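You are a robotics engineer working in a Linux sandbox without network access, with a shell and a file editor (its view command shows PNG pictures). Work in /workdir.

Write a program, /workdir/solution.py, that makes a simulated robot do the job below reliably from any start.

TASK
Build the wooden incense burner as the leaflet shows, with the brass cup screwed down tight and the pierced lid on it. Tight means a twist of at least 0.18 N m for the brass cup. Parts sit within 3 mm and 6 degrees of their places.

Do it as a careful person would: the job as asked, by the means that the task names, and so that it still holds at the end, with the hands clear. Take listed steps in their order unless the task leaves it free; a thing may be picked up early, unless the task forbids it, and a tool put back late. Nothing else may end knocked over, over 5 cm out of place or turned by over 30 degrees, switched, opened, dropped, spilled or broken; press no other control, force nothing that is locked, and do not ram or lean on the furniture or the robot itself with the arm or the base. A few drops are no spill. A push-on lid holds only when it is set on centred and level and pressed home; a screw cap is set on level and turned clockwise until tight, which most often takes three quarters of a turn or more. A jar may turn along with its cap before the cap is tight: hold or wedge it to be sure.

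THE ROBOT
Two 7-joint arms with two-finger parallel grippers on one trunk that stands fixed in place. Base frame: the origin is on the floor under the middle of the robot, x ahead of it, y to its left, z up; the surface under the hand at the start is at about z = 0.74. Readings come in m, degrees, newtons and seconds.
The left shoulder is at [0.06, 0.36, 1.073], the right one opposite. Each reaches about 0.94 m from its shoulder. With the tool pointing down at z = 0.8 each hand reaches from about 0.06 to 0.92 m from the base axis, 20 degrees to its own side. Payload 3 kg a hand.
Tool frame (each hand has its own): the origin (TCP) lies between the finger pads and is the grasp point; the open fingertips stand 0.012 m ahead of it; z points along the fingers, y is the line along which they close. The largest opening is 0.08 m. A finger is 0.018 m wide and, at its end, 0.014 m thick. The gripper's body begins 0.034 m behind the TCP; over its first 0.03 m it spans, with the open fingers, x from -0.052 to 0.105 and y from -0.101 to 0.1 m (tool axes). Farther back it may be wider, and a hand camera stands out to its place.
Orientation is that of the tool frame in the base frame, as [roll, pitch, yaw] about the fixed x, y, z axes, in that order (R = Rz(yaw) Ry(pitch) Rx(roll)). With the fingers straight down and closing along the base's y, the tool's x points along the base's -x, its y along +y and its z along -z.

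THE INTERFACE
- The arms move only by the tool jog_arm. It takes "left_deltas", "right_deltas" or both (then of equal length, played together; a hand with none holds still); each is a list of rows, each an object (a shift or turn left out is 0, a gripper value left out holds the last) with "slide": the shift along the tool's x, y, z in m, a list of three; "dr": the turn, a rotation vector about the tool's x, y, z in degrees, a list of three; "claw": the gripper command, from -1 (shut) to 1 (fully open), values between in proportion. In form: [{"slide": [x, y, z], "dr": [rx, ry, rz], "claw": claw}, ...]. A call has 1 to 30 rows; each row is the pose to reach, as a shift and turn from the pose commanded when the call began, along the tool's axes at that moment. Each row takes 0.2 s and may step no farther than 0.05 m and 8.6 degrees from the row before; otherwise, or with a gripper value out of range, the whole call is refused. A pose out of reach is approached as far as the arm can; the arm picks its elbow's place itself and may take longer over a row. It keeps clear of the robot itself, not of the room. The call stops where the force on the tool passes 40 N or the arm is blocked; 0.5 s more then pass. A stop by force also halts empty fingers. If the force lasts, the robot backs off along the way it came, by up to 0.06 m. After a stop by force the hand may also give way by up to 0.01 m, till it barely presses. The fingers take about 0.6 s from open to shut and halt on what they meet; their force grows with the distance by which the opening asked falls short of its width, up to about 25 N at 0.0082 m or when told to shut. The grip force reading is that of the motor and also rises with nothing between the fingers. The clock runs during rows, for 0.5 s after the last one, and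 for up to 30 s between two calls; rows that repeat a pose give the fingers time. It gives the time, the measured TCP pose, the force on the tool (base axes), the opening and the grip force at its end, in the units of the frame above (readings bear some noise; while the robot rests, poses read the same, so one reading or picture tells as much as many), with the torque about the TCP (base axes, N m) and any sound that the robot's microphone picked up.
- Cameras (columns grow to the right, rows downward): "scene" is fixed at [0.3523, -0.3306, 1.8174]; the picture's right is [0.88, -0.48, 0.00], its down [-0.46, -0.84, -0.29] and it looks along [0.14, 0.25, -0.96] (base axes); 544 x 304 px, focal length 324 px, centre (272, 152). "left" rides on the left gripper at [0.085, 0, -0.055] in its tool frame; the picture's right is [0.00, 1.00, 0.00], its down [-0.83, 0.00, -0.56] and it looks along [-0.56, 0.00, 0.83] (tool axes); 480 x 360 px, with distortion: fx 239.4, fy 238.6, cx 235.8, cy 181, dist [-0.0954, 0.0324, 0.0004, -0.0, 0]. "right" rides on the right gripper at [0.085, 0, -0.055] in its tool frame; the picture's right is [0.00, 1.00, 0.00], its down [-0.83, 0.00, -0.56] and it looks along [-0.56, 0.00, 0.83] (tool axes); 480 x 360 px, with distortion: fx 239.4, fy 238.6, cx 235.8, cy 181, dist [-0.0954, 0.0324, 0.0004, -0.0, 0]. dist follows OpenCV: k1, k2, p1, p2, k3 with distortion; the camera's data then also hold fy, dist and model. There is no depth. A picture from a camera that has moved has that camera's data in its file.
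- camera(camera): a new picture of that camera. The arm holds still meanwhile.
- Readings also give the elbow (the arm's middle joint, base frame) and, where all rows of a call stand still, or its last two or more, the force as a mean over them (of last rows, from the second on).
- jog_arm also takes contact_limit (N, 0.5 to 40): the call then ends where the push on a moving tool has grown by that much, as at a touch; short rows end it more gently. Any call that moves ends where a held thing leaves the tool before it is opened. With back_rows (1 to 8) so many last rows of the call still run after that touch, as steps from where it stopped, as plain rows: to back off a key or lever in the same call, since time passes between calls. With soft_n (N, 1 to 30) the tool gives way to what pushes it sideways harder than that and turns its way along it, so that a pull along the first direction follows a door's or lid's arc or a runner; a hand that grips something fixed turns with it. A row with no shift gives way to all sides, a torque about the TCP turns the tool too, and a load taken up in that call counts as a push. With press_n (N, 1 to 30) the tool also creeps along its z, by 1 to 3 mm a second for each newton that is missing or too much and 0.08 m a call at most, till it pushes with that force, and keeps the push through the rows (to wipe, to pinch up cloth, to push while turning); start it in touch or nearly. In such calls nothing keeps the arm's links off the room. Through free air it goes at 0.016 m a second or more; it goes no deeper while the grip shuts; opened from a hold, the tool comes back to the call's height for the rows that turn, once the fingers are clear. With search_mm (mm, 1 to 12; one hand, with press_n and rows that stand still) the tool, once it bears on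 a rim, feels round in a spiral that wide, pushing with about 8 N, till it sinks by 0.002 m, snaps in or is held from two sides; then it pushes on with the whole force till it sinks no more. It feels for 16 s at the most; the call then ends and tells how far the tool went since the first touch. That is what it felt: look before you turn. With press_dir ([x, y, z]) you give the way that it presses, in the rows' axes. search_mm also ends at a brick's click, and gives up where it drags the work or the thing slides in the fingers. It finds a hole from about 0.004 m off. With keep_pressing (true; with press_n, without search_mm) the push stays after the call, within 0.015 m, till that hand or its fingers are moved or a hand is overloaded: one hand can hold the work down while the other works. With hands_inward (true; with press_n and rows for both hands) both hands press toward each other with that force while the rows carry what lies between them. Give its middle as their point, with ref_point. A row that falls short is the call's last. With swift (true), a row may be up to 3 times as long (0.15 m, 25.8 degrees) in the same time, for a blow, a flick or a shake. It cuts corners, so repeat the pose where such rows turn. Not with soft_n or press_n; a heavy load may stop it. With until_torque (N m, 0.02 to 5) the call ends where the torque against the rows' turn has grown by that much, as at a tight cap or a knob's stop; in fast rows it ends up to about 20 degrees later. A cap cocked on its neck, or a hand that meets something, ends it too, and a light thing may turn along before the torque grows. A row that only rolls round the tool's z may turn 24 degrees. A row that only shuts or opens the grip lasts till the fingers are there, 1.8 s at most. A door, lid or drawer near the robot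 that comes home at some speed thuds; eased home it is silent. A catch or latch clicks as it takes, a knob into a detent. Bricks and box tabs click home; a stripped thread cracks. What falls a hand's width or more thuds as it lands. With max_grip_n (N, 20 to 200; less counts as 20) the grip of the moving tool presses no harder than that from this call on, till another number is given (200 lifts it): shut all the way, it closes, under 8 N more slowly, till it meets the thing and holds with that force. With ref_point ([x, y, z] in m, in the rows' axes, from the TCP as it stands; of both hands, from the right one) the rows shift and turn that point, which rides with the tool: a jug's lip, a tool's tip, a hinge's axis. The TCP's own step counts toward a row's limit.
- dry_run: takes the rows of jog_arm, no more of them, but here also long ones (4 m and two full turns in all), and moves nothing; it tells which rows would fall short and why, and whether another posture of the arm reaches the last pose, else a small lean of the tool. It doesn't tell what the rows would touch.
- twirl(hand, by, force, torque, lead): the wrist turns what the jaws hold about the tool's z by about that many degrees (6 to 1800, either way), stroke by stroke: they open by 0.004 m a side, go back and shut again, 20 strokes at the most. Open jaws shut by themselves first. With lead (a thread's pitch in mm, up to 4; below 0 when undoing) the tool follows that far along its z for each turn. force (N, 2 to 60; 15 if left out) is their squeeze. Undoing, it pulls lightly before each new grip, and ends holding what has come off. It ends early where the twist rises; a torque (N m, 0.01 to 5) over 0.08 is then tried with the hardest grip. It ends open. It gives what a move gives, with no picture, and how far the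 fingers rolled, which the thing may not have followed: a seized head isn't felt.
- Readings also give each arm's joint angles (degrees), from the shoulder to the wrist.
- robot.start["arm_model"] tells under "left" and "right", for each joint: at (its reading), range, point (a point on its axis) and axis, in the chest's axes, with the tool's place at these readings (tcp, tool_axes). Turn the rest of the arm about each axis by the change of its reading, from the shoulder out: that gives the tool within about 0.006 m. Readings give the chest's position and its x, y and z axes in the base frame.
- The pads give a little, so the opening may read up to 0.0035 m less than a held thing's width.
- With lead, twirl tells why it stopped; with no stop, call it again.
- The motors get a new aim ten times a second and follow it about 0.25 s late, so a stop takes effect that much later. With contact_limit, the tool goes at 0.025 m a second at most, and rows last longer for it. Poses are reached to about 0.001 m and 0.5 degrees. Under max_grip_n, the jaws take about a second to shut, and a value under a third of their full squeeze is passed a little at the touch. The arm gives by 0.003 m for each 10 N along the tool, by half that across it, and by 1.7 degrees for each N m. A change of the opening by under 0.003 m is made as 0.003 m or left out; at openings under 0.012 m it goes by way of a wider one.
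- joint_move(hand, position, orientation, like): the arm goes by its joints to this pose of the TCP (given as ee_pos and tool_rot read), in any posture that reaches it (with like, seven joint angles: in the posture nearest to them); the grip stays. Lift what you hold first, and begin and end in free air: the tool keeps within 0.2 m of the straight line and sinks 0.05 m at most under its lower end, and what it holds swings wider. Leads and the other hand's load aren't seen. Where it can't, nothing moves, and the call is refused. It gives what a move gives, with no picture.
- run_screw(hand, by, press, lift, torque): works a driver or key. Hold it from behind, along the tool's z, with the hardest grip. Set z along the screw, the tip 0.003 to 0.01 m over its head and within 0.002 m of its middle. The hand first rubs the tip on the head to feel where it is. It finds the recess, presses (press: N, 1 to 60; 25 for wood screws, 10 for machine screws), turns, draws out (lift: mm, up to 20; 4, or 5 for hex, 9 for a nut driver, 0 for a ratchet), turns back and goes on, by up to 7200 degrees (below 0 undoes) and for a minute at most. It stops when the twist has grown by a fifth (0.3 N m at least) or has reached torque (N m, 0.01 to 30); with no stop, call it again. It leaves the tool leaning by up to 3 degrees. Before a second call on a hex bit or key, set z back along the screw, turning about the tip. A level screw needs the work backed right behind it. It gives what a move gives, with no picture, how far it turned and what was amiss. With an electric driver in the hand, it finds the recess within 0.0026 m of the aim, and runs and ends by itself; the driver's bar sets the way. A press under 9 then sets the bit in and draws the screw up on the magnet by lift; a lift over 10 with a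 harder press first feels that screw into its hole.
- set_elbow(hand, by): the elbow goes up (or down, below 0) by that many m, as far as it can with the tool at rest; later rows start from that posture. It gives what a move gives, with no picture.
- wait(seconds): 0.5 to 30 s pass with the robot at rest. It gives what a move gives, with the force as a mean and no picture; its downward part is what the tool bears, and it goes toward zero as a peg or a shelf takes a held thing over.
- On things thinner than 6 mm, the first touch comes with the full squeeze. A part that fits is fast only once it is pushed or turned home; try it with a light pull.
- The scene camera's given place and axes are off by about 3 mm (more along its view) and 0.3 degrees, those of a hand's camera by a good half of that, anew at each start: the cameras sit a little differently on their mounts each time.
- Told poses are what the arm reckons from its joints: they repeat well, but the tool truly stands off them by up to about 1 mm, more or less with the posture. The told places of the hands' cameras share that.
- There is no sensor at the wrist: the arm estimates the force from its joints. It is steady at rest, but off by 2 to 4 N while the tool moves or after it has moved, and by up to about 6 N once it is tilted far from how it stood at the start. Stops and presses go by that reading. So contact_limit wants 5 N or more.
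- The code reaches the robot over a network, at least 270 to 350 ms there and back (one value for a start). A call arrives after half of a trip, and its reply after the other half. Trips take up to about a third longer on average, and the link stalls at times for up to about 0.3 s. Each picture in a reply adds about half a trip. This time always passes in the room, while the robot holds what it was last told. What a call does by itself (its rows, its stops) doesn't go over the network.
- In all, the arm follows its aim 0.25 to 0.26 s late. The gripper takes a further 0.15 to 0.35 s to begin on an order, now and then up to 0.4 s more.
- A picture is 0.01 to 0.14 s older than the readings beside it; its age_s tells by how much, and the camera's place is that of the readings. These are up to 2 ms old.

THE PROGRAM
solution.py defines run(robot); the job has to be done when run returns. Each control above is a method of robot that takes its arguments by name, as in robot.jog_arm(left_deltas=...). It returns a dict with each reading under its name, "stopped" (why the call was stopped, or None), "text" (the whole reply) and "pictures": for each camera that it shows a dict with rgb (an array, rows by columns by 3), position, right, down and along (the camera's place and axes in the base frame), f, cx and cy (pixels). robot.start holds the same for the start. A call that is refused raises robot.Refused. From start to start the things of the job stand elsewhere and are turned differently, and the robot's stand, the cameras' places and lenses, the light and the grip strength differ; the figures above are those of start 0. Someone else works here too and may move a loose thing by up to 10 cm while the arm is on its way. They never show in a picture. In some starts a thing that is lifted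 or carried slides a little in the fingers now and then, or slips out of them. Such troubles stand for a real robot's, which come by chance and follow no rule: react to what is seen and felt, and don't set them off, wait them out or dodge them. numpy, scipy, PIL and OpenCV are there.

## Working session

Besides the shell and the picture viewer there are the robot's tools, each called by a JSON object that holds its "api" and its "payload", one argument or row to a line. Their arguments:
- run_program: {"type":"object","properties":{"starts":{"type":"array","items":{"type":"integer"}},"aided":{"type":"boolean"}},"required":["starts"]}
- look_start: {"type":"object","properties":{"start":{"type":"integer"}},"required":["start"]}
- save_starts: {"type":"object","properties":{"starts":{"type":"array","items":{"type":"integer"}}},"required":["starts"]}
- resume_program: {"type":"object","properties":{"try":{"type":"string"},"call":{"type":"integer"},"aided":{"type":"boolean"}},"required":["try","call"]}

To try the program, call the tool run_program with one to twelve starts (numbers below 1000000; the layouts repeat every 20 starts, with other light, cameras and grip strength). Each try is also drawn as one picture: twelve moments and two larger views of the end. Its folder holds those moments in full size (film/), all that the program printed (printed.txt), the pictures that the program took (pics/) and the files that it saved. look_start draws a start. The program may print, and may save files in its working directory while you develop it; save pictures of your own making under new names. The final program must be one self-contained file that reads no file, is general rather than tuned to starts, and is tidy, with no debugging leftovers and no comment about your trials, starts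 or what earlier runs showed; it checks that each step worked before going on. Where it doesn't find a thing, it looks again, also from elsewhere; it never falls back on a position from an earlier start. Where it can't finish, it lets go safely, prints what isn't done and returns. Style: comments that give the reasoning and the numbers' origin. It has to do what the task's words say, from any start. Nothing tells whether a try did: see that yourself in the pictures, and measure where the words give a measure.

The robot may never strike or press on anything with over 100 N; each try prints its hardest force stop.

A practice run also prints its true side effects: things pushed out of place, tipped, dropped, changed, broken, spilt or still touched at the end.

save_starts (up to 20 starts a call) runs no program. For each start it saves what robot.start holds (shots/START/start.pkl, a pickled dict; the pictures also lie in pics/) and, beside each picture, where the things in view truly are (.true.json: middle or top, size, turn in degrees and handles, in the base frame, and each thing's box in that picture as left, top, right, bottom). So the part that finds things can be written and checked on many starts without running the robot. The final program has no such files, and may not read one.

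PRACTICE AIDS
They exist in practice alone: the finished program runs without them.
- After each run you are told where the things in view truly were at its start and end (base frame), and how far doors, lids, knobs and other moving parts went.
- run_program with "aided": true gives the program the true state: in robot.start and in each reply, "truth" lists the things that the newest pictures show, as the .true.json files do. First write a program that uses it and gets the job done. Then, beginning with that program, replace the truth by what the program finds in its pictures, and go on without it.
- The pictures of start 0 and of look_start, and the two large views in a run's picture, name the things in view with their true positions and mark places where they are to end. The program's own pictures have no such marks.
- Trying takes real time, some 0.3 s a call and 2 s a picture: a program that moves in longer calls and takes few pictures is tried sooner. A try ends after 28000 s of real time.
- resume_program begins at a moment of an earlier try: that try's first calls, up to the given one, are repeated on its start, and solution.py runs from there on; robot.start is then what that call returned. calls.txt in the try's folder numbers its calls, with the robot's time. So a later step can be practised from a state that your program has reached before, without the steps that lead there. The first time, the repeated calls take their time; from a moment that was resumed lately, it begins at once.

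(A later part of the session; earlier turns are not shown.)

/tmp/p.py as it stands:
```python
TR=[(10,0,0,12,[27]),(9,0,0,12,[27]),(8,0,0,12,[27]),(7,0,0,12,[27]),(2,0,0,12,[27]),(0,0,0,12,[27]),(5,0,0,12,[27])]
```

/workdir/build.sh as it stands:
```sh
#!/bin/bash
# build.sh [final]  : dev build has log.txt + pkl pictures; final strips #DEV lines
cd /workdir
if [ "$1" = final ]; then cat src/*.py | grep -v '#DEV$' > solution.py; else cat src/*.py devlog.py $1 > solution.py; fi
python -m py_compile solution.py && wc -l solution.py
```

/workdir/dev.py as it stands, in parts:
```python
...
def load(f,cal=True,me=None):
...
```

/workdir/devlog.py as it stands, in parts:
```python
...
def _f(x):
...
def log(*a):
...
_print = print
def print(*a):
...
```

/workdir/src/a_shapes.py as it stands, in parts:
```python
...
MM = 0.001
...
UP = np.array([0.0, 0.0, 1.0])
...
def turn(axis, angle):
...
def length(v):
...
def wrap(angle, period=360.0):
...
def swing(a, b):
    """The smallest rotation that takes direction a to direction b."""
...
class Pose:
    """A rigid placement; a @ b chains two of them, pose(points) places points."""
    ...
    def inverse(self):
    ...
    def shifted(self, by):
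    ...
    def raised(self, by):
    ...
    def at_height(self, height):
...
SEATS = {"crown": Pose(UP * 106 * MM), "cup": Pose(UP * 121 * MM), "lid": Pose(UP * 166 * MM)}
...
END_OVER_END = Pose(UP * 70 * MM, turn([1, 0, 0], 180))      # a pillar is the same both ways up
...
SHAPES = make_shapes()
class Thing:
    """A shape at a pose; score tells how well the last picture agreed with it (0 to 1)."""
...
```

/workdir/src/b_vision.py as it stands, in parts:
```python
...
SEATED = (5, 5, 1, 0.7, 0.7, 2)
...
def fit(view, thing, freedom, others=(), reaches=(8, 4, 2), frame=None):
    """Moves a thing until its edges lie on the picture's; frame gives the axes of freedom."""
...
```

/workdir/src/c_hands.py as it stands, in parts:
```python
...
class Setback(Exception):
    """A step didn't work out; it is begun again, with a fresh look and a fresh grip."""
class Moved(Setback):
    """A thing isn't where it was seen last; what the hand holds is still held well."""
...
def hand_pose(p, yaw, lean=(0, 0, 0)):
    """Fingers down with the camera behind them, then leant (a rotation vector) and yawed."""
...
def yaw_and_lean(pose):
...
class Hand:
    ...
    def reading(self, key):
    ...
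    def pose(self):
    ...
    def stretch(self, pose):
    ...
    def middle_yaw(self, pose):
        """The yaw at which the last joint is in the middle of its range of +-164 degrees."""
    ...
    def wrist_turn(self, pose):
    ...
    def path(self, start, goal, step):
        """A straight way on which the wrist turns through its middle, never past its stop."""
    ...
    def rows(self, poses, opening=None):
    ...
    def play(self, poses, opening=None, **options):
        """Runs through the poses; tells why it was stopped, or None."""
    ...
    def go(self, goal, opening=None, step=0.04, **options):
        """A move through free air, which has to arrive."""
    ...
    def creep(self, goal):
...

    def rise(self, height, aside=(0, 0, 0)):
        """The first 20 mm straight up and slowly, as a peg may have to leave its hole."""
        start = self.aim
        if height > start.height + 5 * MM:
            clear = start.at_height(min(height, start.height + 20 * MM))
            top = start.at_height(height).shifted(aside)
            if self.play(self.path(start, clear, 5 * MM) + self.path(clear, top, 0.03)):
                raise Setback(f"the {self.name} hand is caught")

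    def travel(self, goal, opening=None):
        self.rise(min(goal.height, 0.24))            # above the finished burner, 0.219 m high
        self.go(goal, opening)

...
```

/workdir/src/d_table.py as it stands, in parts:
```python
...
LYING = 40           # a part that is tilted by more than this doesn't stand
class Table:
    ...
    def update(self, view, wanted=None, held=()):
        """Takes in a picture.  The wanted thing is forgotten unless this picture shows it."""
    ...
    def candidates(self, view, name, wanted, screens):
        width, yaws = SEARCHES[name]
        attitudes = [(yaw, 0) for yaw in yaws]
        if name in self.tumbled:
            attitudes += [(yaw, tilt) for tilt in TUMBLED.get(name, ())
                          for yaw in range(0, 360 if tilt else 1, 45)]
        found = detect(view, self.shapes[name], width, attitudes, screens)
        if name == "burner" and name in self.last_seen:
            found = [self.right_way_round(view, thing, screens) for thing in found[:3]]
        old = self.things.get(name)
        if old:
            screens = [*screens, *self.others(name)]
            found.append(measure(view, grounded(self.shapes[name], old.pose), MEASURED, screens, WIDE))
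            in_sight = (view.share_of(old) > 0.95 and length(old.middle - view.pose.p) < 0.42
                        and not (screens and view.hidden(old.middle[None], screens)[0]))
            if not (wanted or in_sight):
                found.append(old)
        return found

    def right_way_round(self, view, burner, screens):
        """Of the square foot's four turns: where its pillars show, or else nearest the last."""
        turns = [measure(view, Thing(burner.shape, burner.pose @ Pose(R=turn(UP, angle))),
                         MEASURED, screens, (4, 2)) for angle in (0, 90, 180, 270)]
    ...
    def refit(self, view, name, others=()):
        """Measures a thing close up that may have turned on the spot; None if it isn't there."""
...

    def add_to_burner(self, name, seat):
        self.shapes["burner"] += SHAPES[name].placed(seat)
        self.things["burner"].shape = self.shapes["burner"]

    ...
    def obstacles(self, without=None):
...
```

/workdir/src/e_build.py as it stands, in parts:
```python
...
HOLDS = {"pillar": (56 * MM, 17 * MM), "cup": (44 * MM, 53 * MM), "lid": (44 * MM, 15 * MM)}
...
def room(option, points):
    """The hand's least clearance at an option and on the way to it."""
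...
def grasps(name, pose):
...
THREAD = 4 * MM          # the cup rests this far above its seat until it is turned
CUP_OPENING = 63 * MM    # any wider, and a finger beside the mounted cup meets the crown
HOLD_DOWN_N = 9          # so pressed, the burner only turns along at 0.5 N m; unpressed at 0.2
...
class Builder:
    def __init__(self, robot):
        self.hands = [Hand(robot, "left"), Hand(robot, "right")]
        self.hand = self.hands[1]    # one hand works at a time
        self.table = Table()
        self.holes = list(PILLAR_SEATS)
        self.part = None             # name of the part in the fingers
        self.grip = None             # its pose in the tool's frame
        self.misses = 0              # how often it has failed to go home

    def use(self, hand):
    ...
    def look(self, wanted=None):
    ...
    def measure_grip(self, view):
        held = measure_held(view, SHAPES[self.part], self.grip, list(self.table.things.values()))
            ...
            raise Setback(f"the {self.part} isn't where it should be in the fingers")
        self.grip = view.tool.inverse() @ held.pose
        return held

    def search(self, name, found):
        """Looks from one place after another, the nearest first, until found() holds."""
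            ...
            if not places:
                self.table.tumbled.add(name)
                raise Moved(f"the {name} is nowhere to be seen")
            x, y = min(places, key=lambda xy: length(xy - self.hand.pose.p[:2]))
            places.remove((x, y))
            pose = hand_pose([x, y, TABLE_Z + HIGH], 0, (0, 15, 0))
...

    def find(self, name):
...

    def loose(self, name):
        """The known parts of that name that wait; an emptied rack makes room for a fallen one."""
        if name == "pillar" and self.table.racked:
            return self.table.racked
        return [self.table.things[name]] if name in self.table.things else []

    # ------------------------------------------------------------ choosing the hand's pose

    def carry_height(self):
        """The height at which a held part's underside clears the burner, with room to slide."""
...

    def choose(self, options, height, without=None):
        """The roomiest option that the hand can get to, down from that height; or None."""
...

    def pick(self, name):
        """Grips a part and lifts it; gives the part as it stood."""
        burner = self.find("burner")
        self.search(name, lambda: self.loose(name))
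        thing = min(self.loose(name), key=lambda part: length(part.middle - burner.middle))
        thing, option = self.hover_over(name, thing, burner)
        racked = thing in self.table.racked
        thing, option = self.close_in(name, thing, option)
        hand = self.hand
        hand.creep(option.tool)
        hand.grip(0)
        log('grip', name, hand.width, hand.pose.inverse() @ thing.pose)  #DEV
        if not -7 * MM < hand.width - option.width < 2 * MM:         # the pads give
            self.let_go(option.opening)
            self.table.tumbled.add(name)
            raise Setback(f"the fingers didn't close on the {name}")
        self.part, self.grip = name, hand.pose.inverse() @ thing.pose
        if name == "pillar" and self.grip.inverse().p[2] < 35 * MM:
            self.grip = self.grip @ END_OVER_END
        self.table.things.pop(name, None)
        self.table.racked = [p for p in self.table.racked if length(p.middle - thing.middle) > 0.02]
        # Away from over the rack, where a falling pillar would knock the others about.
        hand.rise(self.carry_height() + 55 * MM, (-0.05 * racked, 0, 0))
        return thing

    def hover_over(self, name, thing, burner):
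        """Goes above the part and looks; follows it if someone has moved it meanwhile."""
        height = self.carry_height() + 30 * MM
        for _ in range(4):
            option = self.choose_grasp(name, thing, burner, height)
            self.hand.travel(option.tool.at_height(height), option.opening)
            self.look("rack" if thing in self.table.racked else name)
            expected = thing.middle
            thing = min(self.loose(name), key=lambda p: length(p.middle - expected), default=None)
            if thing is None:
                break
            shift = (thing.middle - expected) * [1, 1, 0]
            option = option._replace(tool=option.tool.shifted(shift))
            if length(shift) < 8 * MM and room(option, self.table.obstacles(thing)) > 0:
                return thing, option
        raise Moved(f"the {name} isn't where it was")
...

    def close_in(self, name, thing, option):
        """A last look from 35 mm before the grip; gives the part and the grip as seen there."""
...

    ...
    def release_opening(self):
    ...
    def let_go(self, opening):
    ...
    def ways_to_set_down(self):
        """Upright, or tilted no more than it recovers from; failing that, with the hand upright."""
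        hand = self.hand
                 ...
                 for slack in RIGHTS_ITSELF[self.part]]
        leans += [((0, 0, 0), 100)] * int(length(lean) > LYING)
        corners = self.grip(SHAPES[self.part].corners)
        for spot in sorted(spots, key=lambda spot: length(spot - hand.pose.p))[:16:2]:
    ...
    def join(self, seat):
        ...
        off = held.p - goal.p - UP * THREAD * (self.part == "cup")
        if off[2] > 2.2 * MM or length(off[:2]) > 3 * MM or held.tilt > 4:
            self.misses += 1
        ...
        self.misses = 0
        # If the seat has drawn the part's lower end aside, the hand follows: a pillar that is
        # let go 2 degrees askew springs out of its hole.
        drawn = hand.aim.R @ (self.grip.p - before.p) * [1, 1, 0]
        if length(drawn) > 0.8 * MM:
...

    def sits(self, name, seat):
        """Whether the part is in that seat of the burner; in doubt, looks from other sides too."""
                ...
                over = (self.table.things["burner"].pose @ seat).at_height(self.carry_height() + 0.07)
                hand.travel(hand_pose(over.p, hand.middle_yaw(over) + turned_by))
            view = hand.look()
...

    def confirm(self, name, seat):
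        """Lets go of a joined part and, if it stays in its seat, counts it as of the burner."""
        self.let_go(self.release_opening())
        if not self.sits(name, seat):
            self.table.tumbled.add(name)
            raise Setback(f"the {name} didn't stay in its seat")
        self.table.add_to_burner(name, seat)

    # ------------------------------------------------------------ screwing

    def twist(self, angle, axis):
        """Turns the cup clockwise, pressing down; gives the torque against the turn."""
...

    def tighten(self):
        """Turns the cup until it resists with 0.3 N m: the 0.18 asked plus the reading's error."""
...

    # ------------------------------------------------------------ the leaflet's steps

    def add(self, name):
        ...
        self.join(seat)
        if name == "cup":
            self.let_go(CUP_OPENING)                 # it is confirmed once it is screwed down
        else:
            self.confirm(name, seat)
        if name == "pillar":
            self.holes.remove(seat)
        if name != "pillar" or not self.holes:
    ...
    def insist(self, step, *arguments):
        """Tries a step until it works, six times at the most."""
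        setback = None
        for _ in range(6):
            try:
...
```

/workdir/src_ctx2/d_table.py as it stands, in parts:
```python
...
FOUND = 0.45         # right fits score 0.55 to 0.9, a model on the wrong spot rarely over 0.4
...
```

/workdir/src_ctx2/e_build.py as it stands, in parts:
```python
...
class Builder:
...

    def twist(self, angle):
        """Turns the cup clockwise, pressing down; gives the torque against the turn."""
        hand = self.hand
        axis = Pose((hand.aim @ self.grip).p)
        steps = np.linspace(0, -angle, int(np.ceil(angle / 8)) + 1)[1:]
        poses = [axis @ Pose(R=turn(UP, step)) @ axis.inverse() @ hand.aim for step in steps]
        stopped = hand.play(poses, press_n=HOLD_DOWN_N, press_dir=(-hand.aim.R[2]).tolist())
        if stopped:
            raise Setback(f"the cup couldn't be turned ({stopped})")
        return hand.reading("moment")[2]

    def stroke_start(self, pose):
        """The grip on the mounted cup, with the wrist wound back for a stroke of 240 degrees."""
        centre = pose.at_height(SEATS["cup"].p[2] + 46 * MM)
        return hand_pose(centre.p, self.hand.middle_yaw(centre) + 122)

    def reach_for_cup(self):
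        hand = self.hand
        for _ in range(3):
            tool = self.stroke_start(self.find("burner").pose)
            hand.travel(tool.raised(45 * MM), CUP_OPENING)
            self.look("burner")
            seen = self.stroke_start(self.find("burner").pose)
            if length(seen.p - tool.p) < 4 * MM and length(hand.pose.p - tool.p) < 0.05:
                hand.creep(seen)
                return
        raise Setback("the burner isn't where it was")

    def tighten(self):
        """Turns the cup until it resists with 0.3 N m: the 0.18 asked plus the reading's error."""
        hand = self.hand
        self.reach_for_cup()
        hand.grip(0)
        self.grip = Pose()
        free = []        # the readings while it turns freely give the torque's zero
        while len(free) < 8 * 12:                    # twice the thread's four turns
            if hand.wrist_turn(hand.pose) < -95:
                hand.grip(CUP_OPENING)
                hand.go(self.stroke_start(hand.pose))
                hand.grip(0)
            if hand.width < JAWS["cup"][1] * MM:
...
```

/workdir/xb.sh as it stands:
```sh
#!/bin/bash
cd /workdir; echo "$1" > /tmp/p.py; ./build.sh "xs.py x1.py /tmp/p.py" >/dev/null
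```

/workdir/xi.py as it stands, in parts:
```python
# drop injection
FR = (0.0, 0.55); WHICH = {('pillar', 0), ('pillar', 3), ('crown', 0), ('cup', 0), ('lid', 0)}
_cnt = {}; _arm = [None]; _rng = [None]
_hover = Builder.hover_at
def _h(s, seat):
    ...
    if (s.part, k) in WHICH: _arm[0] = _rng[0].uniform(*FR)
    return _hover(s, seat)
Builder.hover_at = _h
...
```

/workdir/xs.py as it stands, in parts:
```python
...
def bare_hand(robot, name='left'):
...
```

```bash
cd /workdir && python - <<'E'
def rep(s,a,b):
    assert s.count(a)==1,a
    return s.replace(a,b)
def between(s,a,b,new):
    i=s.index(a); j=s.index(b,i); return s[:i]+new+s[j:]
p='src/e_build.py'; s=open(p).read()
s=rep(s,'''        self.grip = None             # its pose in the tool's frame
''','''        self.grip = None             # its pose in the tool's frame
        self.taken = None            # the tool's pose and the part's when it was gripped
''')
s=rep(s,'''        self.grip = view.tool.inverse() @ held.pose
        return held
''','''        before, self.grip = self.grip, view.tool.inverse() @ held.pose
        # A pillar that leans by 2 degrees wedges in its hole and springs out when it is let go.
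        # No picture tells its lean that well, so one that has slid is stood down and taken anew.
        if self.part == "pillar" and length(self.grip.p - before.p) > 3 * MM:
            raise Setback("the pillar has slid in the fingers")
        return held
''')
s=between(s,'    def loose(self, name):','    # ------------------------------------------------------------ choosing','''    def loose(self, name):
        """The known parts of that name that wait: a stray pillar first, then the nearest."""
        burner = self.table.last_seen["burner"]
        racked = sorted(self.table.racked, key=lambda part: length(part.middle - burner.middle))
        strays = [thing for other, thing in self.table.things.items() if other == name]
        return strays + (racked if name == "pillar" else [])

''')
s=between(s,'    def pick(self, name):','    def close_in(','''    def pick(self, name):
        """Grips a part and lifts it; gives the part as it stood."""
        thing, option = self.hover_over(name)
        racked = thing in self.table.racked
        thing, option = self.close_in(name, thing, option)
        hand = self.hand
        hand.creep(option.tool)
        hand.grip(0)
        log('grip', name, hand.width, hand.pose.inverse() @ thing.pose)  #DEV
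        lying = thing.pose.tilt > LYING
        least = 4 * MM if lying else option.width - 6 * MM           # the pads give
        if not least < hand.width < option.width + 2 * MM:
            self.let_go(option.opening)
            self.table.tumbled.add(name)
            raise Setback(f"the fingers didn't close on the {name}")
        grip = hand.pose.inverse() @ thing.pose
        if lying and hand.width < 20 * MM:                           # it now lies along the pads
            grip = Pose(R=swing(grip.axis, grip.axis * [1, 0, 1])) @ grip
        if name == "pillar" and grip.inverse().p[2] < 35 * MM:
            grip = grip @ END_OVER_END
        self.part, self.grip, self.taken = name, grip, hand.pose
        self.table.remove(thing)
        # Soon away from over the rack, where a falling pillar would knock the others about.
        hand.rise(self.carry_height() + 55 * MM, (-0.06 * racked, 0, 0))
        return thing

    def hover_over(self, name):
        """Goes above a part and looks; follows it if someone has moved it meanwhile."""
        self.find("burner")
        self.search(name, lambda: self.loose(name))
        height = self.carry_height() + 30 * MM
        for _ in range(4):
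            thing, option = self.choose_grasp(name, height)
            self.hand.travel(option.tool.at_height(height), option.opening)
            self.look("rack" if thing in self.table.racked else name)
            expected = thing.middle
            thing = min(self.loose(name), key=lambda p: length(p.middle - expected), default=None)
            if thing is None:
                break
            shift = (thing.middle - expected) * [1, 1, 0]
            option = option._replace(tool=option.tool.shifted(shift))
            if length(shift) < 8 * MM and room(option, self.table.obstacles(thing)) > 0:
                return thing, option
        raise Moved(f"the {name} isn't where it was")

    def choose_grasp(self, name, height):
        """Best with the hand that reaches both the part and the burner with ease."""
        for thing in self.loose(name):
            ends = thing.pose, self.table.last_seen["burner"].pose
            for hand in sorted(self.hands, key=lambda hand: max(map(hand.stretch, ends))):
                self.use(hand)
                option = self.choose(grasps(name, thing.pose), height, thing)
                if option:
                    return thing, option
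        self.table.things.pop(name, None)
        raise Setback(f"neither hand has a free way to the {name}")

''')
s=rep(s,"self.taken = None            # the tool's pose and the part's when it was gripped","self.taken = None            # the tool's pose when it was gripped")
s=rep(s,'''failing that, with the hand upright."""''','''failing that, as it was taken."""''')
s=rep(s,'''        leans += [((0, 0, 0), 100)] * int(length(lean) > LYING)
''','''        leans.append((yaw_and_lean(self.taken)[1], 100))
''')
s=rep(s,'''        self.table.tumbled.add(name)
        self.let_go(option.opening)
        hand.travel(''','''        self.table.tumbled.add(name)
        self.table.things[name] = Thing(SHAPES[name], option.tool @ self.grip)
        self.let_go(option.opening)
        hand.travel(''')
s=rep(s,"off[2] > 2.2 * MM","off[2] > 1.9 * MM")
s=rep(s,'''        # If the seat has drawn the part's lower end aside, the hand follows: a pillar that is
        # let go 2 degrees askew springs out of its hole.
''','''        # If the seat has drawn the part's lower end aside, the hand follows to right it.
''')
s=between(s,'    def tighten(self):','    # ------------------------------------------------------------ the leaflet','''    def stroke(self, free):
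        """Turns the gripped cup as far as the wrist goes; tells whether it began to resist.

        free collects the torque readings while it turns freely, which give their zero.
        """
        hand = self.hand
        lowest = hand.pose.height - 4 * MM           # the fingers may slide down toward the crown
        while hand.wrist_turn(hand.pose) > -105 and hand.pose.height > lowest:
            torque = self.twist(16)
            log('tw', len(free), torque, hand.pose, hand.reading('wrist_force'))  #DEV
            # One reading is off by up to 0.25 N m, so the mean of eight has to bear it out.
            enough = TIGHT_NM + (np.median(free) if len(free) > 5 else 0.2)
            if torque < enough:
                free.append(torque)
                continue
            checks = [self.twist(2) for _ in range(8)]
            log('checks', round(enough, 2), checks)  #DEV
            if np.mean(checks) > enough:
                return True
        return False

    def tighten(self):
        """Turns until the cup is felt to resist and is seen to drag the burner round with it.

        If the burner stands too firmly for that, it has to resist in two strokes running.
        """
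        free, resisted = [], 0
        for _ in range(14):                          # twice the thread's four turns
            self.grip_mounted_cup()
            yaw = self.table.things["burner"].pose.yaw
            resisted = resisted + 1 if self.stroke(free) else 0
            self.hand.grip(CUP_OPENING)
            self.look_at_cup()
            dragged = wrap(yaw - self.table.last_seen["burner"].pose.yaw, 90)
            log('dragged', dragged, resisted)  #DEV
            if resisted and (abs(dragged) > 4 or resisted > 1):
                self.confirm("cup", SEATS["cup"])
                return
        raise Setback("the cup doesn't get tight")

''')
s=between(s,'    def twist(self, angle, axis):','    def stroke(self, free):','''    def twist(self, angle):
        """Turns the cup clockwise, pressing down; gives the torque against the turn."""
        hand = self.hand
        steps = np.linspace(0, -angle, int(np.ceil(angle / 8)) + 1)[1:]
        poses = [Pose(hand.aim.p, turn(UP, step) @ hand.aim.R) for step in steps]
        stopped = hand.play(poses, press_n=HOLD_DOWN_N)
        if stopped:
            raise Setback(f"the cup couldn't be turned ({stopped})")
        return hand.reading("moment")[2]

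    def stroke_start(self):
        """The grip on the mounted cup, with the wrist wound back for a stroke of 240 degrees."""
        centre = self.find("burner").pose.at_height(SEATS["cup"].p[2] + 46 * MM)
        if self.hand.stretch(centre) > 0.72:
            self.use(min(self.hands, key=lambda hand: hand.stretch(centre)))
        return hand_pose(centre.p, self.hand.middle_yaw(centre) + 122)

    def look_at_cup(self):
        """Goes above the start of a stroke and measures the burner, following it if it moves."""
        for _ in range(4):
            tool = self.stroke_start()
            self.hand.travel(tool.raised(45 * MM), CUP_OPENING)
            view = self.hand.look()
            cup = Thing(SHAPES["cup"], self.table.things["burner"].pose @ SEATS["cup"])
            burner = self.table.refit(view, "burner", [cup])
            if not burner:
                self.table.update(view, "burner")
            elif length((burner.pose.p - tool.p)[:2]) < 8 * MM:
                return
        raise Moved("the burner isn't where it was")

    def grip_mounted_cup(self):
        tool = self.stroke_start()
        self.hand.travel(tool.raised(28 * MM), CUP_OPENING)
        self.hand.creep(tool)
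        self.hand.grip(0)
        if abs(self.hand.width - HOLDS["cup"][1]) > 7 * MM:
            raise Setback("the fingers didn't close on the cup")

''')
s=rep(s,'''        free, resisted = [], 0
''','''        free, resisted = [], 0
        self.look_at_cup()
''')
s=between(s,'    def confirm(self','    # ------------------------------------------------------------ screwing','''    def confirm(self, name, seat):
        """Counts a part that has been let go as of the burner, if it is seen in its seat."""
        if not self.sits(name, seat):
            self.table.tumbled.add(name)
            raise Setback(f"the {name} didn't stay in its seat")
        self.table.add_to_burner(name, seat)

''')
s=rep(s,'''        else:
            self.confirm(name, seat)
''','''        else:
            self.let_go(self.release_opening())
            self.confirm(name, seat)
''')
s=rep(s,'''six times at the most."""
        setback = None
        for _ in range(6):''','''ten times at the most."""
        setback = None
        for _ in range(10):''')
open(p,'w').write(s)

p='src/d_table.py'; s=open(p).read()
s=rep(s,'''            if not (wanted or in_sight):
                found.append(old)
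        return found
''','''            if not (wanted or in_sight):
                found.append(old)
            if name == "pillar":         # should there be two strays, keep to one of them
                return [thing for thing in found if thing.score > FOUND
                        and length(thing.middle - old.middle) < 0.03] or found
        return found
''')
s=rep(s,'''    def add_to_burner(self''','''    def remove(self, part):
        def stays(thing):
            return length(thing.middle - part.middle) > 0.02

        self.things = {name: thing for name, thing in self.things.items() if stays(thing)}
        self.racked = list(filter(stays, self.racked))

    def add_to_burner(self''')
open(p,'w').write(s)

p='src/c_hands.py'; s=open(p).read()
s=between(s,'    def rise(self','    def travel(','''    def rise(self, height, aside=(0, 0, 0)):
        """20 mm slowly, as a peg may have to leave its hole; then aside at 45 degrees, and up."""
        start = self.aim
        if height > start.height + 5 * MM:
            clear = start.at_height(min(height, start.height + 20 * MM))
            away = clear.shifted(aside).raised(length(aside))
            if self.play(self.path(start, clear, 5 * MM) + self.path(clear, away, 0.02)
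                         + self.path(away, away.at_height(height), 0.03)):
                raise Setback(f"the {self.name} hand is caught")

''')
open(p,'w').write(s)
E
./build.sh
```

```text
1558 solution.py
```

```bash
cd /workdir && cat > ed.py <<'E'
def rep(s,a,b):
    assert s.count(a)==1,(s.count(a),a)
    return s.replace(a,b)
def between(s,a,b,new):
    i=s.index(a); j=s.index(b,i); return s[:i]+new+s[j:]
E
python - <<'E'
from ed import *
p='src/e_build.py'; s=open(p).read()
s=between(s,'    def sits(self','    # ------------------------------------------------------------ screwing','''    def confirm(self, name, seat):
        """Sees that a part has stayed in its seat; in doubt, looks from other sides too."""
        hand = self.hand
        for turned_by in (None, 50 * hand.side, -10 * hand.side):
            expected = Thing(SHAPES[name], self.table.things["burner"].pose @ seat)
            if turned_by is not None:
                over = expected.pose.at_height(self.carry_height() + 0.07)
                hand.travel(hand_pose(over.p, hand.middle_yaw(over) + turned_by))
            view = hand.look()
            burner = self.table.refit(view, "burner", [expected])
            if not burner:
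                self.table.update(view, "burner")
                self.find("burner")
                continue
            goal = burner.pose @ seat
            part = fit(view, Thing(SHAPES[name], goal), SEATED, [burner])
            log('sits', name, burner, part, 'off', ((part.pose.p - goal.p) @ view.tool.R / MM).round(1))  #DEV
            if part.score > 0.4 and length(part.pose.p - goal.p) < 2.5 * MM:
                return
        self.table.tumbled.add(name)
        raise Setback(f"the {name} didn't stay in its seat")

''').replace('''        hand = self.hand
        for turned_by in (None, 50 * hand.side, -10 * hand.side):
            expected''','''        for turned_by in (None, 50, -10, 20):
            hand = self.hand
            expected''').replace("hand.middle_yaw(over) + turned_by))","hand.middle_yaw(over) + turned_by * hand.side))")
s=rep(s,'''                self.confirm("cup", SEATS["cup"])
''','''                self.confirm("cup", SEATS["cup"])
                self.table.add_to_burner("cup", SEATS["cup"])
''')
s=between(s,'''        if name == "cup":
            self.let_go(CUP''','''        if name == "pillar":
            self.holes.remove''','''        self.let_go(min(self.release_opening(), CUP_OPENING))
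        if name == "cup":
            self.confirm(name, seat.raised(THREAD))
        else:
            self.confirm(name, seat)
            self.table.add_to_burner(name, seat)
''')
open(p,'w').write(s)
s=open('xi.py').read()
s=s.replace("WHICH = {('pillar', 0), ('pillar', 3), ('crown', 0), ('cup', 0), ('lid', 0)}","WHICH = {('pillar', 2), ('crown', 0), ('cup', 0), ('lid', 0)}")
s=s.replace("    return _hover(s, seat)","    if (s.part, k) == ('pillar', 0): s.grip = s.grip.raised(-8 * MM)\n    return _hover(s, seat)")
open('xi.py','w').write(s)
E
./build.sh xi.py
```

```text
1578 solution.py
```

{"api": "run_program", "payload": {
  "starts": [45,47,62,64],
  "aided": true
}}

```text
start 45: the program ran to its end; ended at 832 s after 454 calls; force stops 10, the hardest at 44 N; side effects: none; picture: runs/032_start45/film.png
truly, at the start (base frame, m): burner foot middle [0.52, 0.033, 0.806], turned 152.0 degrees; brass pillar middle [0.66, 0.332, 0.791], turned -94.0 degrees; brass pillar middle [0.656, 0.286, 0.791], turned -94.0 degrees; brass pillar middle [0.653, 0.24, 0.791], turned -94.0 degrees; brass pillar middle [0.65, 0.194, 0.791], turned -94.0 degrees; burner crown middle [0.636, -0.223, 0.77], turned 86.0 degrees; pierced lid middle [0.66, -0.098, 0.766], turned 96.0 degrees; brass cup middle [0.649, 0.042, 0.766], turned 94.0 degrees; pillar rack middle [0.655, 0.263, 0.753], turned -94.0 degrees; leaflet middle [0.837, 0.129, 0.873], turned -97.0 degrees
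truly, at the end (base frame, m): burner foot middle [0.52, 0.033, 0.806], turned 152.0 degrees; brass pillar middle [0.66, 0.332, 0.791], turned -94.0 degrees; brass pillar middle [0.656, 0.286, 0.791], turned -94.0 degrees; brass pillar middle [0.488, 0.21, 0.748], turned 62.0 degrees; brass pillar middle [0.558, 0.045, 0.821], turned -122.0 degrees; burner crown middle [0.636, -0.223, 0.77], turned 86.0 degrees; pierced lid middle [0.66, -0.098, 0.766], turned 96.0 degrees; brass cup middle [0.649, 0.042, 0.766], turned 94.0 degrees; pillar rack middle [0.655, 0.263, 0.753], turned -94.0 degrees
19 Setback: the pillar has slid in the fingers.
70 Setback: the part slipped out of the fingers.
100 Setback: the left hand didn't get through (stopped in row 7 (left hand): the force on the tool passed its limit at 40 N (the readings are from after the stop); the commanded pose is now the measured one).
179 Setback: the pillar won't stand.
190 Setback: the left hand didn't get through (stopped in row 6 (left hand): the force on the tool passed its limit at 40 N (the readings are from after the stop); the commanded pose is now the measured one).
201 Setback: the left hand didn't get through (stopped in row 6 (left hand): the force on the tool passed its limit at 44 N (the readings are from after the stop); the commanded pose is now the measured one).
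212 Setback: the left hand didn't get through (stopped in row 7 (left hand): the force on the tool passed its limit at 40 N (the readings are from after the stop); the commanded pose is now the measured one).
242 Setback: the left hand didn't get through (stopped in row 6 (left hand): the force on the tool passed its limit at 40 N (the readings are from after the stop); the commanded pose is now the measured one).
291 Setback: the left hand didn't get through (stopped in row 7 (left hand): the force on the tool passed its limit at 40 N (the readings are from after the stop); the commanded pose is now the measured one).
370 Setback: the pillar won't stand.
449 Setback: the pillar won't stand.
454 Not done: put on pillar, put on pillar, put on pillar, put on crown, put on cup, screw cup tight, put on lid.

start 47: the program ran to its end; ended at 337 s after 200 calls; force stops 0; side effects: none; picture: runs/032_start47/film.png
truly, at the start (base frame, m): burner foot middle [0.531, 0.044, 0.806], turned 3.0 degrees; brass pillar middle [0.686, 0.344, 0.791], turned -98.0 degrees; brass pillar middle [0.679, 0.298, 0.791], turned -98.0 degrees; brass pillar middle [0.673, 0.253, 0.791], turned -98.0 degrees; brass pillar middle [0.667, 0.207, 0.791], turned -98.0 degrees; burner crown middle [0.573, -0.17, 0.77], turned 145.0 degrees; pierced lid middle [0.791, -0.333, 0.766], turned 12.0 degrees; brass cup middle [0.708, -0.193, 0.766], turned 121.0 degrees; pillar rack middle [0.676, 0.276, 0.753], turned -98.0 degrees; leaflet middle [0.899, -0.042, 0.873], turned -91.0 degrees
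truly, at the end (base frame, m): burner foot middle [0.515, 0.071, 0.806], turned 4.0 degrees; brass pillar middle [0.489, 0.042, 0.821], turned -29.0 degrees; brass pillar middle [0.541, 0.102, 0.821], turned -118.0 degrees; brass pillar middle [0.533, 0.056, 0.823], turned -99.0 degrees; brass pillar middle [0.64, 0.609, 0.749], turned -101.0 degrees; burner crown middle [0.573, -0.17, 0.77], turned 145.0 degrees; pierced lid middle [0.791, -0.333, 0.766], turned 12.0 degrees; brass cup middle [0.708, -0.193, 0.766], turned 121.0 degrees; pillar rack middle [0.676, 0.276, 0.753], turned -98.0 degrees
19 Setback: the pillar has slid in the fingers.
69 Setback: the part slipped out of the fingers.
132 Setback: the left hand didn't get through (out of reach).
139 Setback: the left hand didn't get through (out of reach).
146 Setback: the left hand didn't get through (out of reach).
153 Setback: the left hand didn't get through (out of reach).
160 Setback: the left hand didn't get through (out of reach).
167 Setback: the left hand didn't get through (out of reach).
174 Setback: the left hand didn't get through (out of reach).
181 Setback: the left hand didn't get through (out of reach).
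188 Setback: the left hand didn't get through (out of reach).
195 Setback: the left hand didn't get through (out of reach).
200 Not done: put on pillar, put on crown, put on cup, screw cup tight, put on lid.

start 62: the program crashed; ended at 537 s after 306 calls; force stops 0; side effects: burner cup is still touched; burner cup was dropped, not set down; burner crown was dropped, not set down; burner pillar was dropped, not set down; picture: runs/032_start62/film.png
truly, at the start (base frame, m): burner foot middle [0.642, 0.001, 0.806], turned 160.0 degrees; brass pillar middle [0.639, 0.33, 0.791], turned -99.0 degrees; brass pillar middle [0.632, 0.284, 0.791], turned -99.0 degrees; brass pillar middle [0.624, 0.239, 0.791], turned -99.0 degrees; brass pillar middle [0.617, 0.193, 0.791], turned -99.0 degrees; burner crown middle [0.388, -0.008, 0.77], turned 9.0 degrees; pierced lid middle [0.628, -0.382, 0.766], turned -83.0 degrees; brass cup middle [0.64, -0.239, 0.766], turned -143.0 degrees; pillar rack middle [0.628, 0.261, 0.753], turned -99.0 degrees; leaflet middle [0.874, -0.093, 0.873], turned -90.0 degrees
truly, at the end (base frame, m): burner foot middle [0.642, 0.002, 0.806], turned 160.0 degrees; brass pillar middle [0.607, -0.015, 0.821], turned 173.0 degrees; brass pillar middle [0.659, -0.034, 0.821], turned -142.0 degrees; brass pillar middle [0.625, 0.037, 0.821], turned 6.0 degrees; brass pillar middle [0.678, 0.018, 0.821], turned -112.0 degrees; burner crown middle [0.643, 0.001, 0.876], turned 70.0 degrees; pierced lid middle [0.628, -0.382, 0.766], turned -83.0 degrees; brass cup middle [0.642, 0.002, 0.891], turned -151.0 degrees; leaflet middle [0.874, -0.093, 0.873], turned -90.0 degrees; pillar rack middle [0.628, 0.265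, 0.753], turned -99.0 degrees
19 Setback: the pillar has slid in the fingers.
66 Setback: the part slipped out of the fingers.
127 Setback: the left hand didn't get through (out of reach).
236 Setback: the part slipped out of the fingers.
276 Setback: the part slipped out of the fingers.
Traceback (most recent call last):
  File "solution.py", line 1549, in run
    _run(_Spy(robot))
    ~~~~^^^^^^^^^^^^^
  File "solution.py", line 1508, in run
    todo = Builder(robot).build()
  File "solution.py", line 1499, in build
    while steps and self.insist(*steps[0][1:]):
                    ~~~~~~~~~~~^^^^^^^^^^^^^^^
  File "solution.py", line 1483, in insist
    step(*arguments)
    ~~~~^^^^^^^^^^^^
  File "solution.py", line 1429, in tighten
    resisted = resisted + 1 if self.stroke(free) else 0
                               ~~~~~~~~~~~^^^^^^
  File "solution.py", line 1409, in stroke
    enough = TIGHT_NM + (np.median(free) if len(free) > 5 else 0.2)
             ^^^^^^^^
NameError: name 'TIGHT_NM' is not defined

start 64: the program crashed; ended at 479 s after 293 calls; force stops 0; side effects: burner cup is still touched; burner cup was dropped, not set down; burner crown was dropped, not set down; burner pillar was dropped, not set down; picture: runs/032_start64/film.png
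truly, at the start (base frame, m): burner foot middle [0.627, 0.072, 0.806], turned 21.0 degrees; brass pillar middle [0.531, 0.34, 0.791], turned -82.0 degrees; brass pillar middle [0.538, 0.294, 0.791], turned -82.0 degrees; brass pillar middle [0.545, 0.249, 0.791], turned -82.0 degrees; brass pillar middle [0.552, 0.203, 0.791], turned -82.0 degrees; burner crown middle [0.649, -0.152, 0.77], turned 97.0 degrees; pierced lid middle [0.402, -0.091, 0.766], turned 109.0 degrees; brass cup middle [0.654, -0.32, 0.766], turned -40.0 degrees; pillar rack middle [0.542, 0.271, 0.753], turned -82.0 degrees
truly, at the end (base frame, m): burner foot middle [0.627, 0.072, 0.806], turned 21.0 degrees; brass pillar middle [0.644, 0.108, 0.821], turned -11.0 degrees; brass pillar middle [0.663, 0.057, 0.821], turned -101.0 degrees; brass pillar middle [0.591, 0.088, 0.821], turned -56.0 degrees; brass pillar middle [0.611, 0.036, 0.821], turned -74.0 degrees; burner crown middle [0.628, 0.072, 0.876], turned 111.0 degrees; pierced lid middle [0.402, -0.091, 0.766], turned 109.0 degrees; brass cup middle [0.627, 0.072, 0.891], turned -42.0 degrees; pillar rack middle [0.542, 0.271, 0.753], turned -82.0 degrees; leaflet middle [0.899, 0.028, 0.873], turned -87.0 degrees
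17 Setback: the pillar has slid in the fingers.
63 Setback: the part slipped out of the fingers.
98 Setback: the left hand didn't get through (out of reach).
211 Setback: the part slipped out of the fingers.
251 Setback: the part slipped out of the fingers.
Traceback (most recent call last):
  File "solution.py", line 1549, in run
    _run(_Spy(robot))
    ~~~~^^^^^^^^^^^^^
  File "solution.py", line 1508, in run
    todo = Builder(robot).build()
  File "solution.py", line 1499, in build
    while steps and self.insist(*steps[0][1:]):
                    ~~~~~~~~~~~^^^^^^^^^^^^^^^
  File "solution.py", line 1483, in insist
    step(*arguments)
    ~~~~^^^^^^^^^^^^
  File "solution.py", line 1429, in tighten
    resisted = resisted + 1 if self.stroke(free) else 0
                               ~~~~~~~~~~~^^^^^^
  File "solution.py", line 1409, in stroke
    enough = TIGHT_NM + (np.median(free) if len(free) > 5 else 0.2)
             ^^^^^^^^
NameError: name 'TIGHT_NM' is not defined
```

```bash
cd /workdir && python -m pyflakes --version; sed -i 's/^HOLD_DOWN_N = 9 .*/&\nTIGHT_NM = 0.22          # the 0.18 N m asked for, and some to spare/' src/e_build.py; awk '$1>=70 && $1<=142' runs/032_start45/log.txt | grep -v -E "hyp|held" | sed -E 's/ (burner|rack|crown|cup|lid)(\([^)]*\)s[0-9.]+)?//g' | cut -c1-200
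```

```text
70   >> jog_arm heard: thud
70 INJECT 1 (566.2 129.8 952.3 y-44.1 t0.4)
70 PRINT Setback: the part slipped out of the fingers.
73 table None pillar(566.5 177.8 746.0 y-117.7 t90.0)s0.58ed [0.83, 0.83]
73 truth ('pillar', [0.55, 0.148, 0.749], -28.0, 90)
74 choose left 41.6 -51 (560.0 165.4 751.5 y-117.7 t0.0) 16
76 table pillar pillar(532.5 116.6 746.8 y62.3 t90.0)s0.53ed [0.83, 0.83]
76 truth ('pillar', [0.55, 0.148, 0.749], -28.0, 90)
79 close pillar (532.9 116.5 748.5 y62.1 t90.0)s0.67
82 grip pillar 0.0159 (-55.8 -0.7 3.9 y-180.1 t90.0)
84 choose left 100.0 34 (470.0 220.0 752.5 y-30.0 t0.1) 72
87 down (470.6 219.9 752.5 y-29.8 t0.1) [3.0, 1.3, 4.5] None
92 table pillar pillar(456.7 225.5 748.6 y-30.0 t90.0)s0.52ed [0.83, 0.83]
92 truth ('pillar', [0.487, 0.208, 0.749], 61.0, 90)
93 choose left 38.9 34 (468.8 218.5 751.5 y-30.0 t0.0) 44
95 table pillar pillar(456.7 224.0 748.6 y-30.0 t90.0)s0.52ed [0.83, 0.83]
95 truth ('pillar', [0.487, 0.208, 0.749], 61.0, 90)
98 close pillar (457.0 224.0 748.7 y-28.9 t90.0)s0.67
100   >> jog_arm stopped in row 7 (left hand): the force on the tool passed its limit at 40 N (the readings are from after the stop); the commanded pose is now the mea
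100 PRINT Setback: the left hand didn't get through (stopped in row 7 (left hand): the force on the tool passed its limit at 40 N (the readings are from after the stop); the commanded pose is now the 
103 table None pillar(457.2 223.0 748.6 y-30.0 t90.0)s0.52ed [0.83, 0.83]
103 truth ('pillar', [0.487, 0.208, 0.749], 61.0, 90)
104 choose left 38.9 34 (469.3 216.0 751.5 y-30.0 t0.0) 43
106 table pillar pillar(457.2 224.8 748.6 y-31.5 t90.0)s0.52ed [0.83, 0.83]
106 truth ('pillar', [0.487, 0.208, 0.749], 61.0, 90)
109 close pillar (456.9 224.3 748.6 y-28.9 t90.0)s0.68
112 grip pillar 0.0159 (14.0 -0.2 3.6 y0.0 t90.0)
114 choose left 98.2 34 (470.0 220.0 752.2 y-30.0 t0.0) 72
117 down (470.6 219.6 752.3 y-29.9 t0.1) [1.6, -0.1, 2.8] stopped in row 16 (left hand): the force on the tool changed by as much as was asked; the commanded pose now lies on the row's line, as far al
122 table pillar pillar(457.7 228.8 748.6 y-31.5 t90.0)s0.52ed [0.83, 0.83]
122 truth ('pillar', [0.488, 0.211, 0.748], 60.0, 90)
123 choose left 38.8 32 (469.6 221.5 751.5 y-31.5 t0.0) 45
125 table pillar pillar(457.7 227.3 748.6 y-31.5 t90.0)s0.52ed [0.83, 0.83]
125 truth ('pillar', [0.488, 0.211, 0.748], 60.0, 90)
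128 close pillar (457.6 227.4 748.6 y-29.5 t90.0)s0.67
131 grip pillar 0.0159 (14.5 -0.3 4.0 y0.2 t90.0)
133 choose left 97.8 34 (470.0 220.0 752.6 y-30.0 t0.0) 72
136 down (470.7 219.9 752.7 y-29.9 t0.0) [1.1, 0.2, 6.7] None
141 table pillar pillar(519.0 192.1 746.9 y-209.0 t90.0)s0.54ed [0.83, 0.83]
141 truth ('pillar', [0.488, 0.21, 0.748], 60.0, 90)
142 choose left 38.9 35 (470.1 219.3 751.5 y-29.0 t0.0) 43
python3.13: No module named pyflakes
```

```bash
cd /workdir && f(){ awk -v a=$2 -v b=$3 '$1>=a && $1<=b' runs/$1/log.txt | grep -v -E "hyp" | sed -E '/table/s/ (burner|rack|crown|cup|lid)(\([^)]*\)s[0-9.]+)?//g' | cut -c1-200; echo; }; f 032_start47 69 140; f 032_start62 122 128;  f 032_start64 93 99
```

```text
69   >> jog_arm heard: thud
69 INJECT 4 (568.4 103.4 950.1 y-94.7 t0.1)
69 PRINT Setback: the part slipped out of the fingers.
72 table None pillar(539.1 1.1 748.7 y-169.5 t90.0)s0.46ed [0.72, 0.74]
72 truth ('pillar', [0.532, 0.056, 0.823], -99.0, 31) ('pillar', [0.64, 0.609, 0.749], -101.0, 90)
72 no choice left 82 0
74 no choice right 82 0
75 choose left -9.1 8 (679.8 298.6 811.3 y-42.4 t0.6) 9
77 table pillared [0.7, 0.71]
77 truth ('pillar', [0.532, 0.056, 0.823], -99.0, 31) ('pillar', [0.64, 0.609, 0.749], -101.0, 90)
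80 close pillar (679.9 297.7 756.1 y82.3 t0.0)s0.69
83 grip pillar 0.0157 (0.4 -0.1 55.9 y-125.1 t0.2)
85 choose left -4.4 10 (541.0 100.7 841.3 y-63.8 t0.5) 6
87 held pillar (540.1 100.4 896.1 y-63.7 t0.7)s0.61 (0.3 -0.1 55.8 y-0.0 t0.2)
87 tableed [0.71]
87 truth ('pillar', [0.54, 0.101, 0.93], -119.0, 1) ('pillar', [0.532, 0.056, 0.823], -99.0, 31) ('pillar', [0.64, 0.609, 0.749], -101.0, 90)
89 held pillar (540.0 100.5 801.5 y-63.8 t0.3)s0.58 (1.1 0.1 55.0 y-0.0 t0.3)
89 compare (514.7 71.0 740.3 y3.8 t0.3)s0.77 off [ -0.1  -1.1 -15.4]
91 held pillar (541.0 100.6 801.3 y-63.8 t0.4)s0.59 (0.8 -0.1 55.4 y-0.0 t0.3)
91 compare (514.8 70.8 740.1 y3.8 t0.3)s0.75 off [ -0.2  -0.2 -15.4]
92 push [-1.9, -0.2, 8.6] None
93 held pillar (541.8 101.0 786.7 y-63.7 t0.1)s0.59 (0.8 -0.2 55.1 y-0.0 t0.3)
93 compare (515.0 70.8 740.2 y3.8 t0.3)s0.79 off [-0.1  0.6 -0.7]
96 sits pillar (514.9 70.7 740.2 y3.7 t0.3)s0.69 (541.3 100.9 786.5 y3.4 t0.2)s0.64 off [ 0.2  0.3 -0.5]
97 choose left -19.1 4 (686.1 343.6 811.3 y-42.9 t0.6) 9
100 tableed [0.72]
100 truth ('pillar', [0.533, 0.056, 0.823], -99.0, 31) ('pillar', [0.64, 0.609, 0.749], -101.0, 90)
103 close pillar (686.1 343.4 756.2 y82.5 t0.0)s0.70
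106 grip pillar 0.0157 (0.1 0.1 55.6 y-124.8 t0.3)
108 choose left -5.6 108 (488.9 41.1 842.0 y26.2 t0.1) 6
110 held pillar (488.4 40.9 895.3 y25.8 t0.2)s0.58 (0.3 -1.1 54.8 y-0.0 t0.3)
110 tableed []
110 truth ('pillar', [0.488, 0.041, 0.93], -29.0, 0) ('pillar', [0.533, 0.056, 0.823], -99.0, 31) ('pillar', [0.64, 0.609, 0.749], -101.0, 90)
112 held pillar (487.7 41.5 800.6 y26.3 t0.4)s0.59 (1.4 0.1 54.5 y-0.0 t0.4)
112 compare (515.4 70.9 740.3 y3.9 t0.3)s0.72 off [  1.    0.8 -14.4]
114 held pillar (489.1 41.3 801.6 y26.3 t0.3)s0.58 (0.9 -0.2 54.6 y-0.0 t0.4)
114 compare (515.9 70.7 740.1 y3.9 t0.3)s0.73 off [  0.1   0.5 -15.5]
115 push [0.2, -1.3, 1.1] stopped in row 10 (left hand): the force on the tool changed by as much as was asked; the commanded pose now lies on the row's line, as far along as the tool got
116 held pillar (489.9 41.3 787.3 y26.3 t0.3)s0.58 (1.0 -0.1 54.4 y-0.0 t0.4)
116 compare (515.6 70.9 740.3 y3.9 t0.3)s0.71 off [-0.7 -0.1 -1.1]
119 sits pillar (515.7 70.5 740.3 y3.8 t0.3)s0.66 (489.0 40.9 787.2 y3.9 t0.3)s0.59 off [ 0.3  0.3 -1. ]
122 table Noneed []
122 truth ('pillar', [0.533, 0.056, 0.823], -99.0, 31) ('pillar', [0.64, 0.609, 0.749], -101.0, 90)
124 table Noneed []
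124 truth ('pillar', [0.533, 0.056, 0.823], -99.0, 31) ('pillar', [0.64, 0.609, 0.749], -101.0, 90)
126 table Noneed []
126 truth ('pillar', [0.533, 0.056, 0.823], -99.0, 31) ('pillar', [0.64, 0.609, 0.749], -101.0, 90)
128 table None pillar(606.8 613.8 748.6 y-12.0 t90.0)s0.50ed []
128 truth ('pillar', [0.533, 0.056, 0.823], -99.0, 31) ('pillar', [0.64, 0.609, 0.749], -101.0, 90)
129 choose left -0.9 11 (661.5 602.1 754.9 y-12.0 t135.0) 45
131 table pillar pillar(674.1 602.2 746.9 y-191.2 t90.0)s0.52ed []
131 truth ('pillar', [0.533, 0.056, 0.823], -99.0, 31) ('pillar', [0.64, 0.609, 0.749], -101.0, 90)
132 PRINT Setback: the left hand didn't get through (out of reach).
135 table None pillar(606.8 615.8 748.6 y-12.0 t90.0)s0.52ed []
135 truth ('pillar', [0.533, 0.056, 0.823], -99.0, 31) ('pillar', [0.64, 0.609, 0.749], -101.0, 90)
136 choose left -0.9 11 (661.5 604.1 754.9 y-12.0 t135.0) 45
138 table pillar pillar(606.8 615.8 748.6 y-12.0 t90.0)s0.52ed []
138 truth ('pillar', [0.533, 0.056, 0.823], -99.0, 31) ('pillar', [0.64, 0.609, 0.749], -101.0, 90)
139 PRINT Setback: the left hand didn't get through (out of reach).

123 grip pillar 0.0158 (35.4 -0.3 44.0 y0.2 t134.7)
125 choose left -22.8 29 (470.0 260.0 796.1 y-30.0 t134.7) 139
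127 PRINT Setback: the left hand didn't get through (out of reach).

94 grip pillar 0.0156 (34.9 0.2 44.2 y-0.3 t134.8)
96 choose left -22.8 50 (430.0 100.0 796.0 y-30.0 t134.8) 140
98 PRINT Setback: the left hand didn't get through (out of reach).
```

```bash
cd /workdir && cat > x1.py <<'E'

def run(robot):
    h=bare_hand(robot); _print(_f(h.pose),h.reading('joint angles'))
    g=h.aim.at_height(.086)
    _print(robot.dry_run(**h.rows(h.path(h.aim,g,.04)))['text'][:400])
    h.play(h.path(h.aim,g,.04)); _print(h.reply['text'][:700]); _print(_f(h.pose))
    h.play(h.path(h.aim,g,.04)); _print(_f(h.pose),h.reading('joint angles'))
E
./xb.sh ""; python - <<'E'
import pickle
d=pickle.load(open('/workdir/shots/0/start.pkl','rb')); print(d['arm_model']['left']['range'])
d=pickle.load(open('/workdir/runs/032_start47/131l.pkl','rb')); print(d['last']['left_joint angles'],d['last']['left_ee_pos'])
E
```

```text
[[-164.0, 164.0], [-99.0, 99.0], [-164.0, 164.0], [6.0, 174.0], [-164.0, 164.0], [-33.0, 179.0], [-209.0, 119.0]]
[-11.4, 60.2, -7.8, 46.9, -14.7, 112.6, -30.8] [0.6616, 0.602, 0.9265]
```

{"api": "resume_program", "payload": {
  "try": "032_start62",
  "call": 126
}}

```text
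start 62: the program ran to its end; ended at 248 s after 3 calls; force stops 0; side effects: burner pillar is still touched; picture: runs/033_start62/film.png
truly, at the start (base frame, m): burner foot middle [0.642, 0.001, 0.806], turned 160.0 degrees; brass pillar middle [0.639, 0.33, 0.791], turned -99.0 degrees; brass pillar middle [0.632, 0.284, 0.791], turned -99.0 degrees; brass pillar middle [0.624, 0.239, 0.791], turned -99.0 degrees; brass pillar middle [0.617, 0.193, 0.791], turned -99.0 degrees; burner crown middle [0.388, -0.008, 0.77], turned 9.0 degrees; pierced lid middle [0.628, -0.382, 0.766], turned -83.0 degrees; brass cup middle [0.64, -0.239, 0.766], turned -143.0 degrees; pillar rack middle [0.628, 0.261, 0.753], turned -99.0 degrees; leaflet middle [0.874, -0.093, 0.873], turned -90.0 degrees
truly, at the end (base frame, m): burner foot middle [0.642, 0.001, 0.806], turned 160.0 degrees; brass pillar middle [0.639, 0.333, 0.791], turned -99.0 degrees; brass pillar middle [0.632, 0.288, 0.791], turned -99.0 degrees; brass pillar middle [0.475, 0.257, 0.903], turned 15.0 degrees; brass pillar middle [0.677, 0.018, 0.821], turned -112.0 degrees; burner crown middle [0.388, -0.008, 0.77], turned 9.0 degrees; pierced lid middle [0.628, -0.382, 0.766], turned -83.0 degrees; brass cup middle [0.64, -0.239, 0.766], turned -143.0 degrees; pillar rack middle [0.628, 0.265, 0.753], turned -99.0 degrees
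(469.8 259.0 951.6 y-30.1 t134.7) [76.0, -14.8, -75.1, 172.0, -19.1, -28.7, -13.6]
left hand would fall short: row 1, 2, 3, 4 (row 1: joint 4, 6 at its end (1 is at the shoulder); short by 0.008 m and 0.0 degrees; another posture of the arm reaches the last pose)
time_s: 246.5
left_ee_pos: [0.47, 0.2599, 0.9277]
left_tool_rot: [-180.0, 45.1, 149.9]
left_wrist_force: [-0.4, 0.7, -3.2]
left_moment: [-0.17, -0.13, -0.24]
left_grip_width: 0.0158
left_grip_force: 37.2
left_joint angles: [97.7, -21.5, -92.8, 172.0, -2.7, -32.9, -30.5]
left_elbow: [0.1579, 0.4667, 1.3658]
left hand out of reach, approached as far as the arm can: row 1 (row 1: joint 4, 6 at its end (1 is at the shoulder); short by 0.008 m and 0.0 degrees)
right_ee_pos: [0.4196, -0.5001, 1.0403]
right_tool_rot: [-179.8, -0.1, 179.9]
right_wrist_force: [0.3, -1.5, 2.0]
right_moment: [0.22, 0.13, 0.1]
right_grip_width: 0.0267
right_grip_force: 0.1
right_joint angles: [-28.5, -26.7, 7.1, 150.3, 
(470.0 259.9 927.7 y-30.1 t134.9)
(468.9 259.8 925.0 y-30.0 t135.3) [98.6, -21.4, -93.6, 172.0, -2.4, -32.8, -30.5]
```

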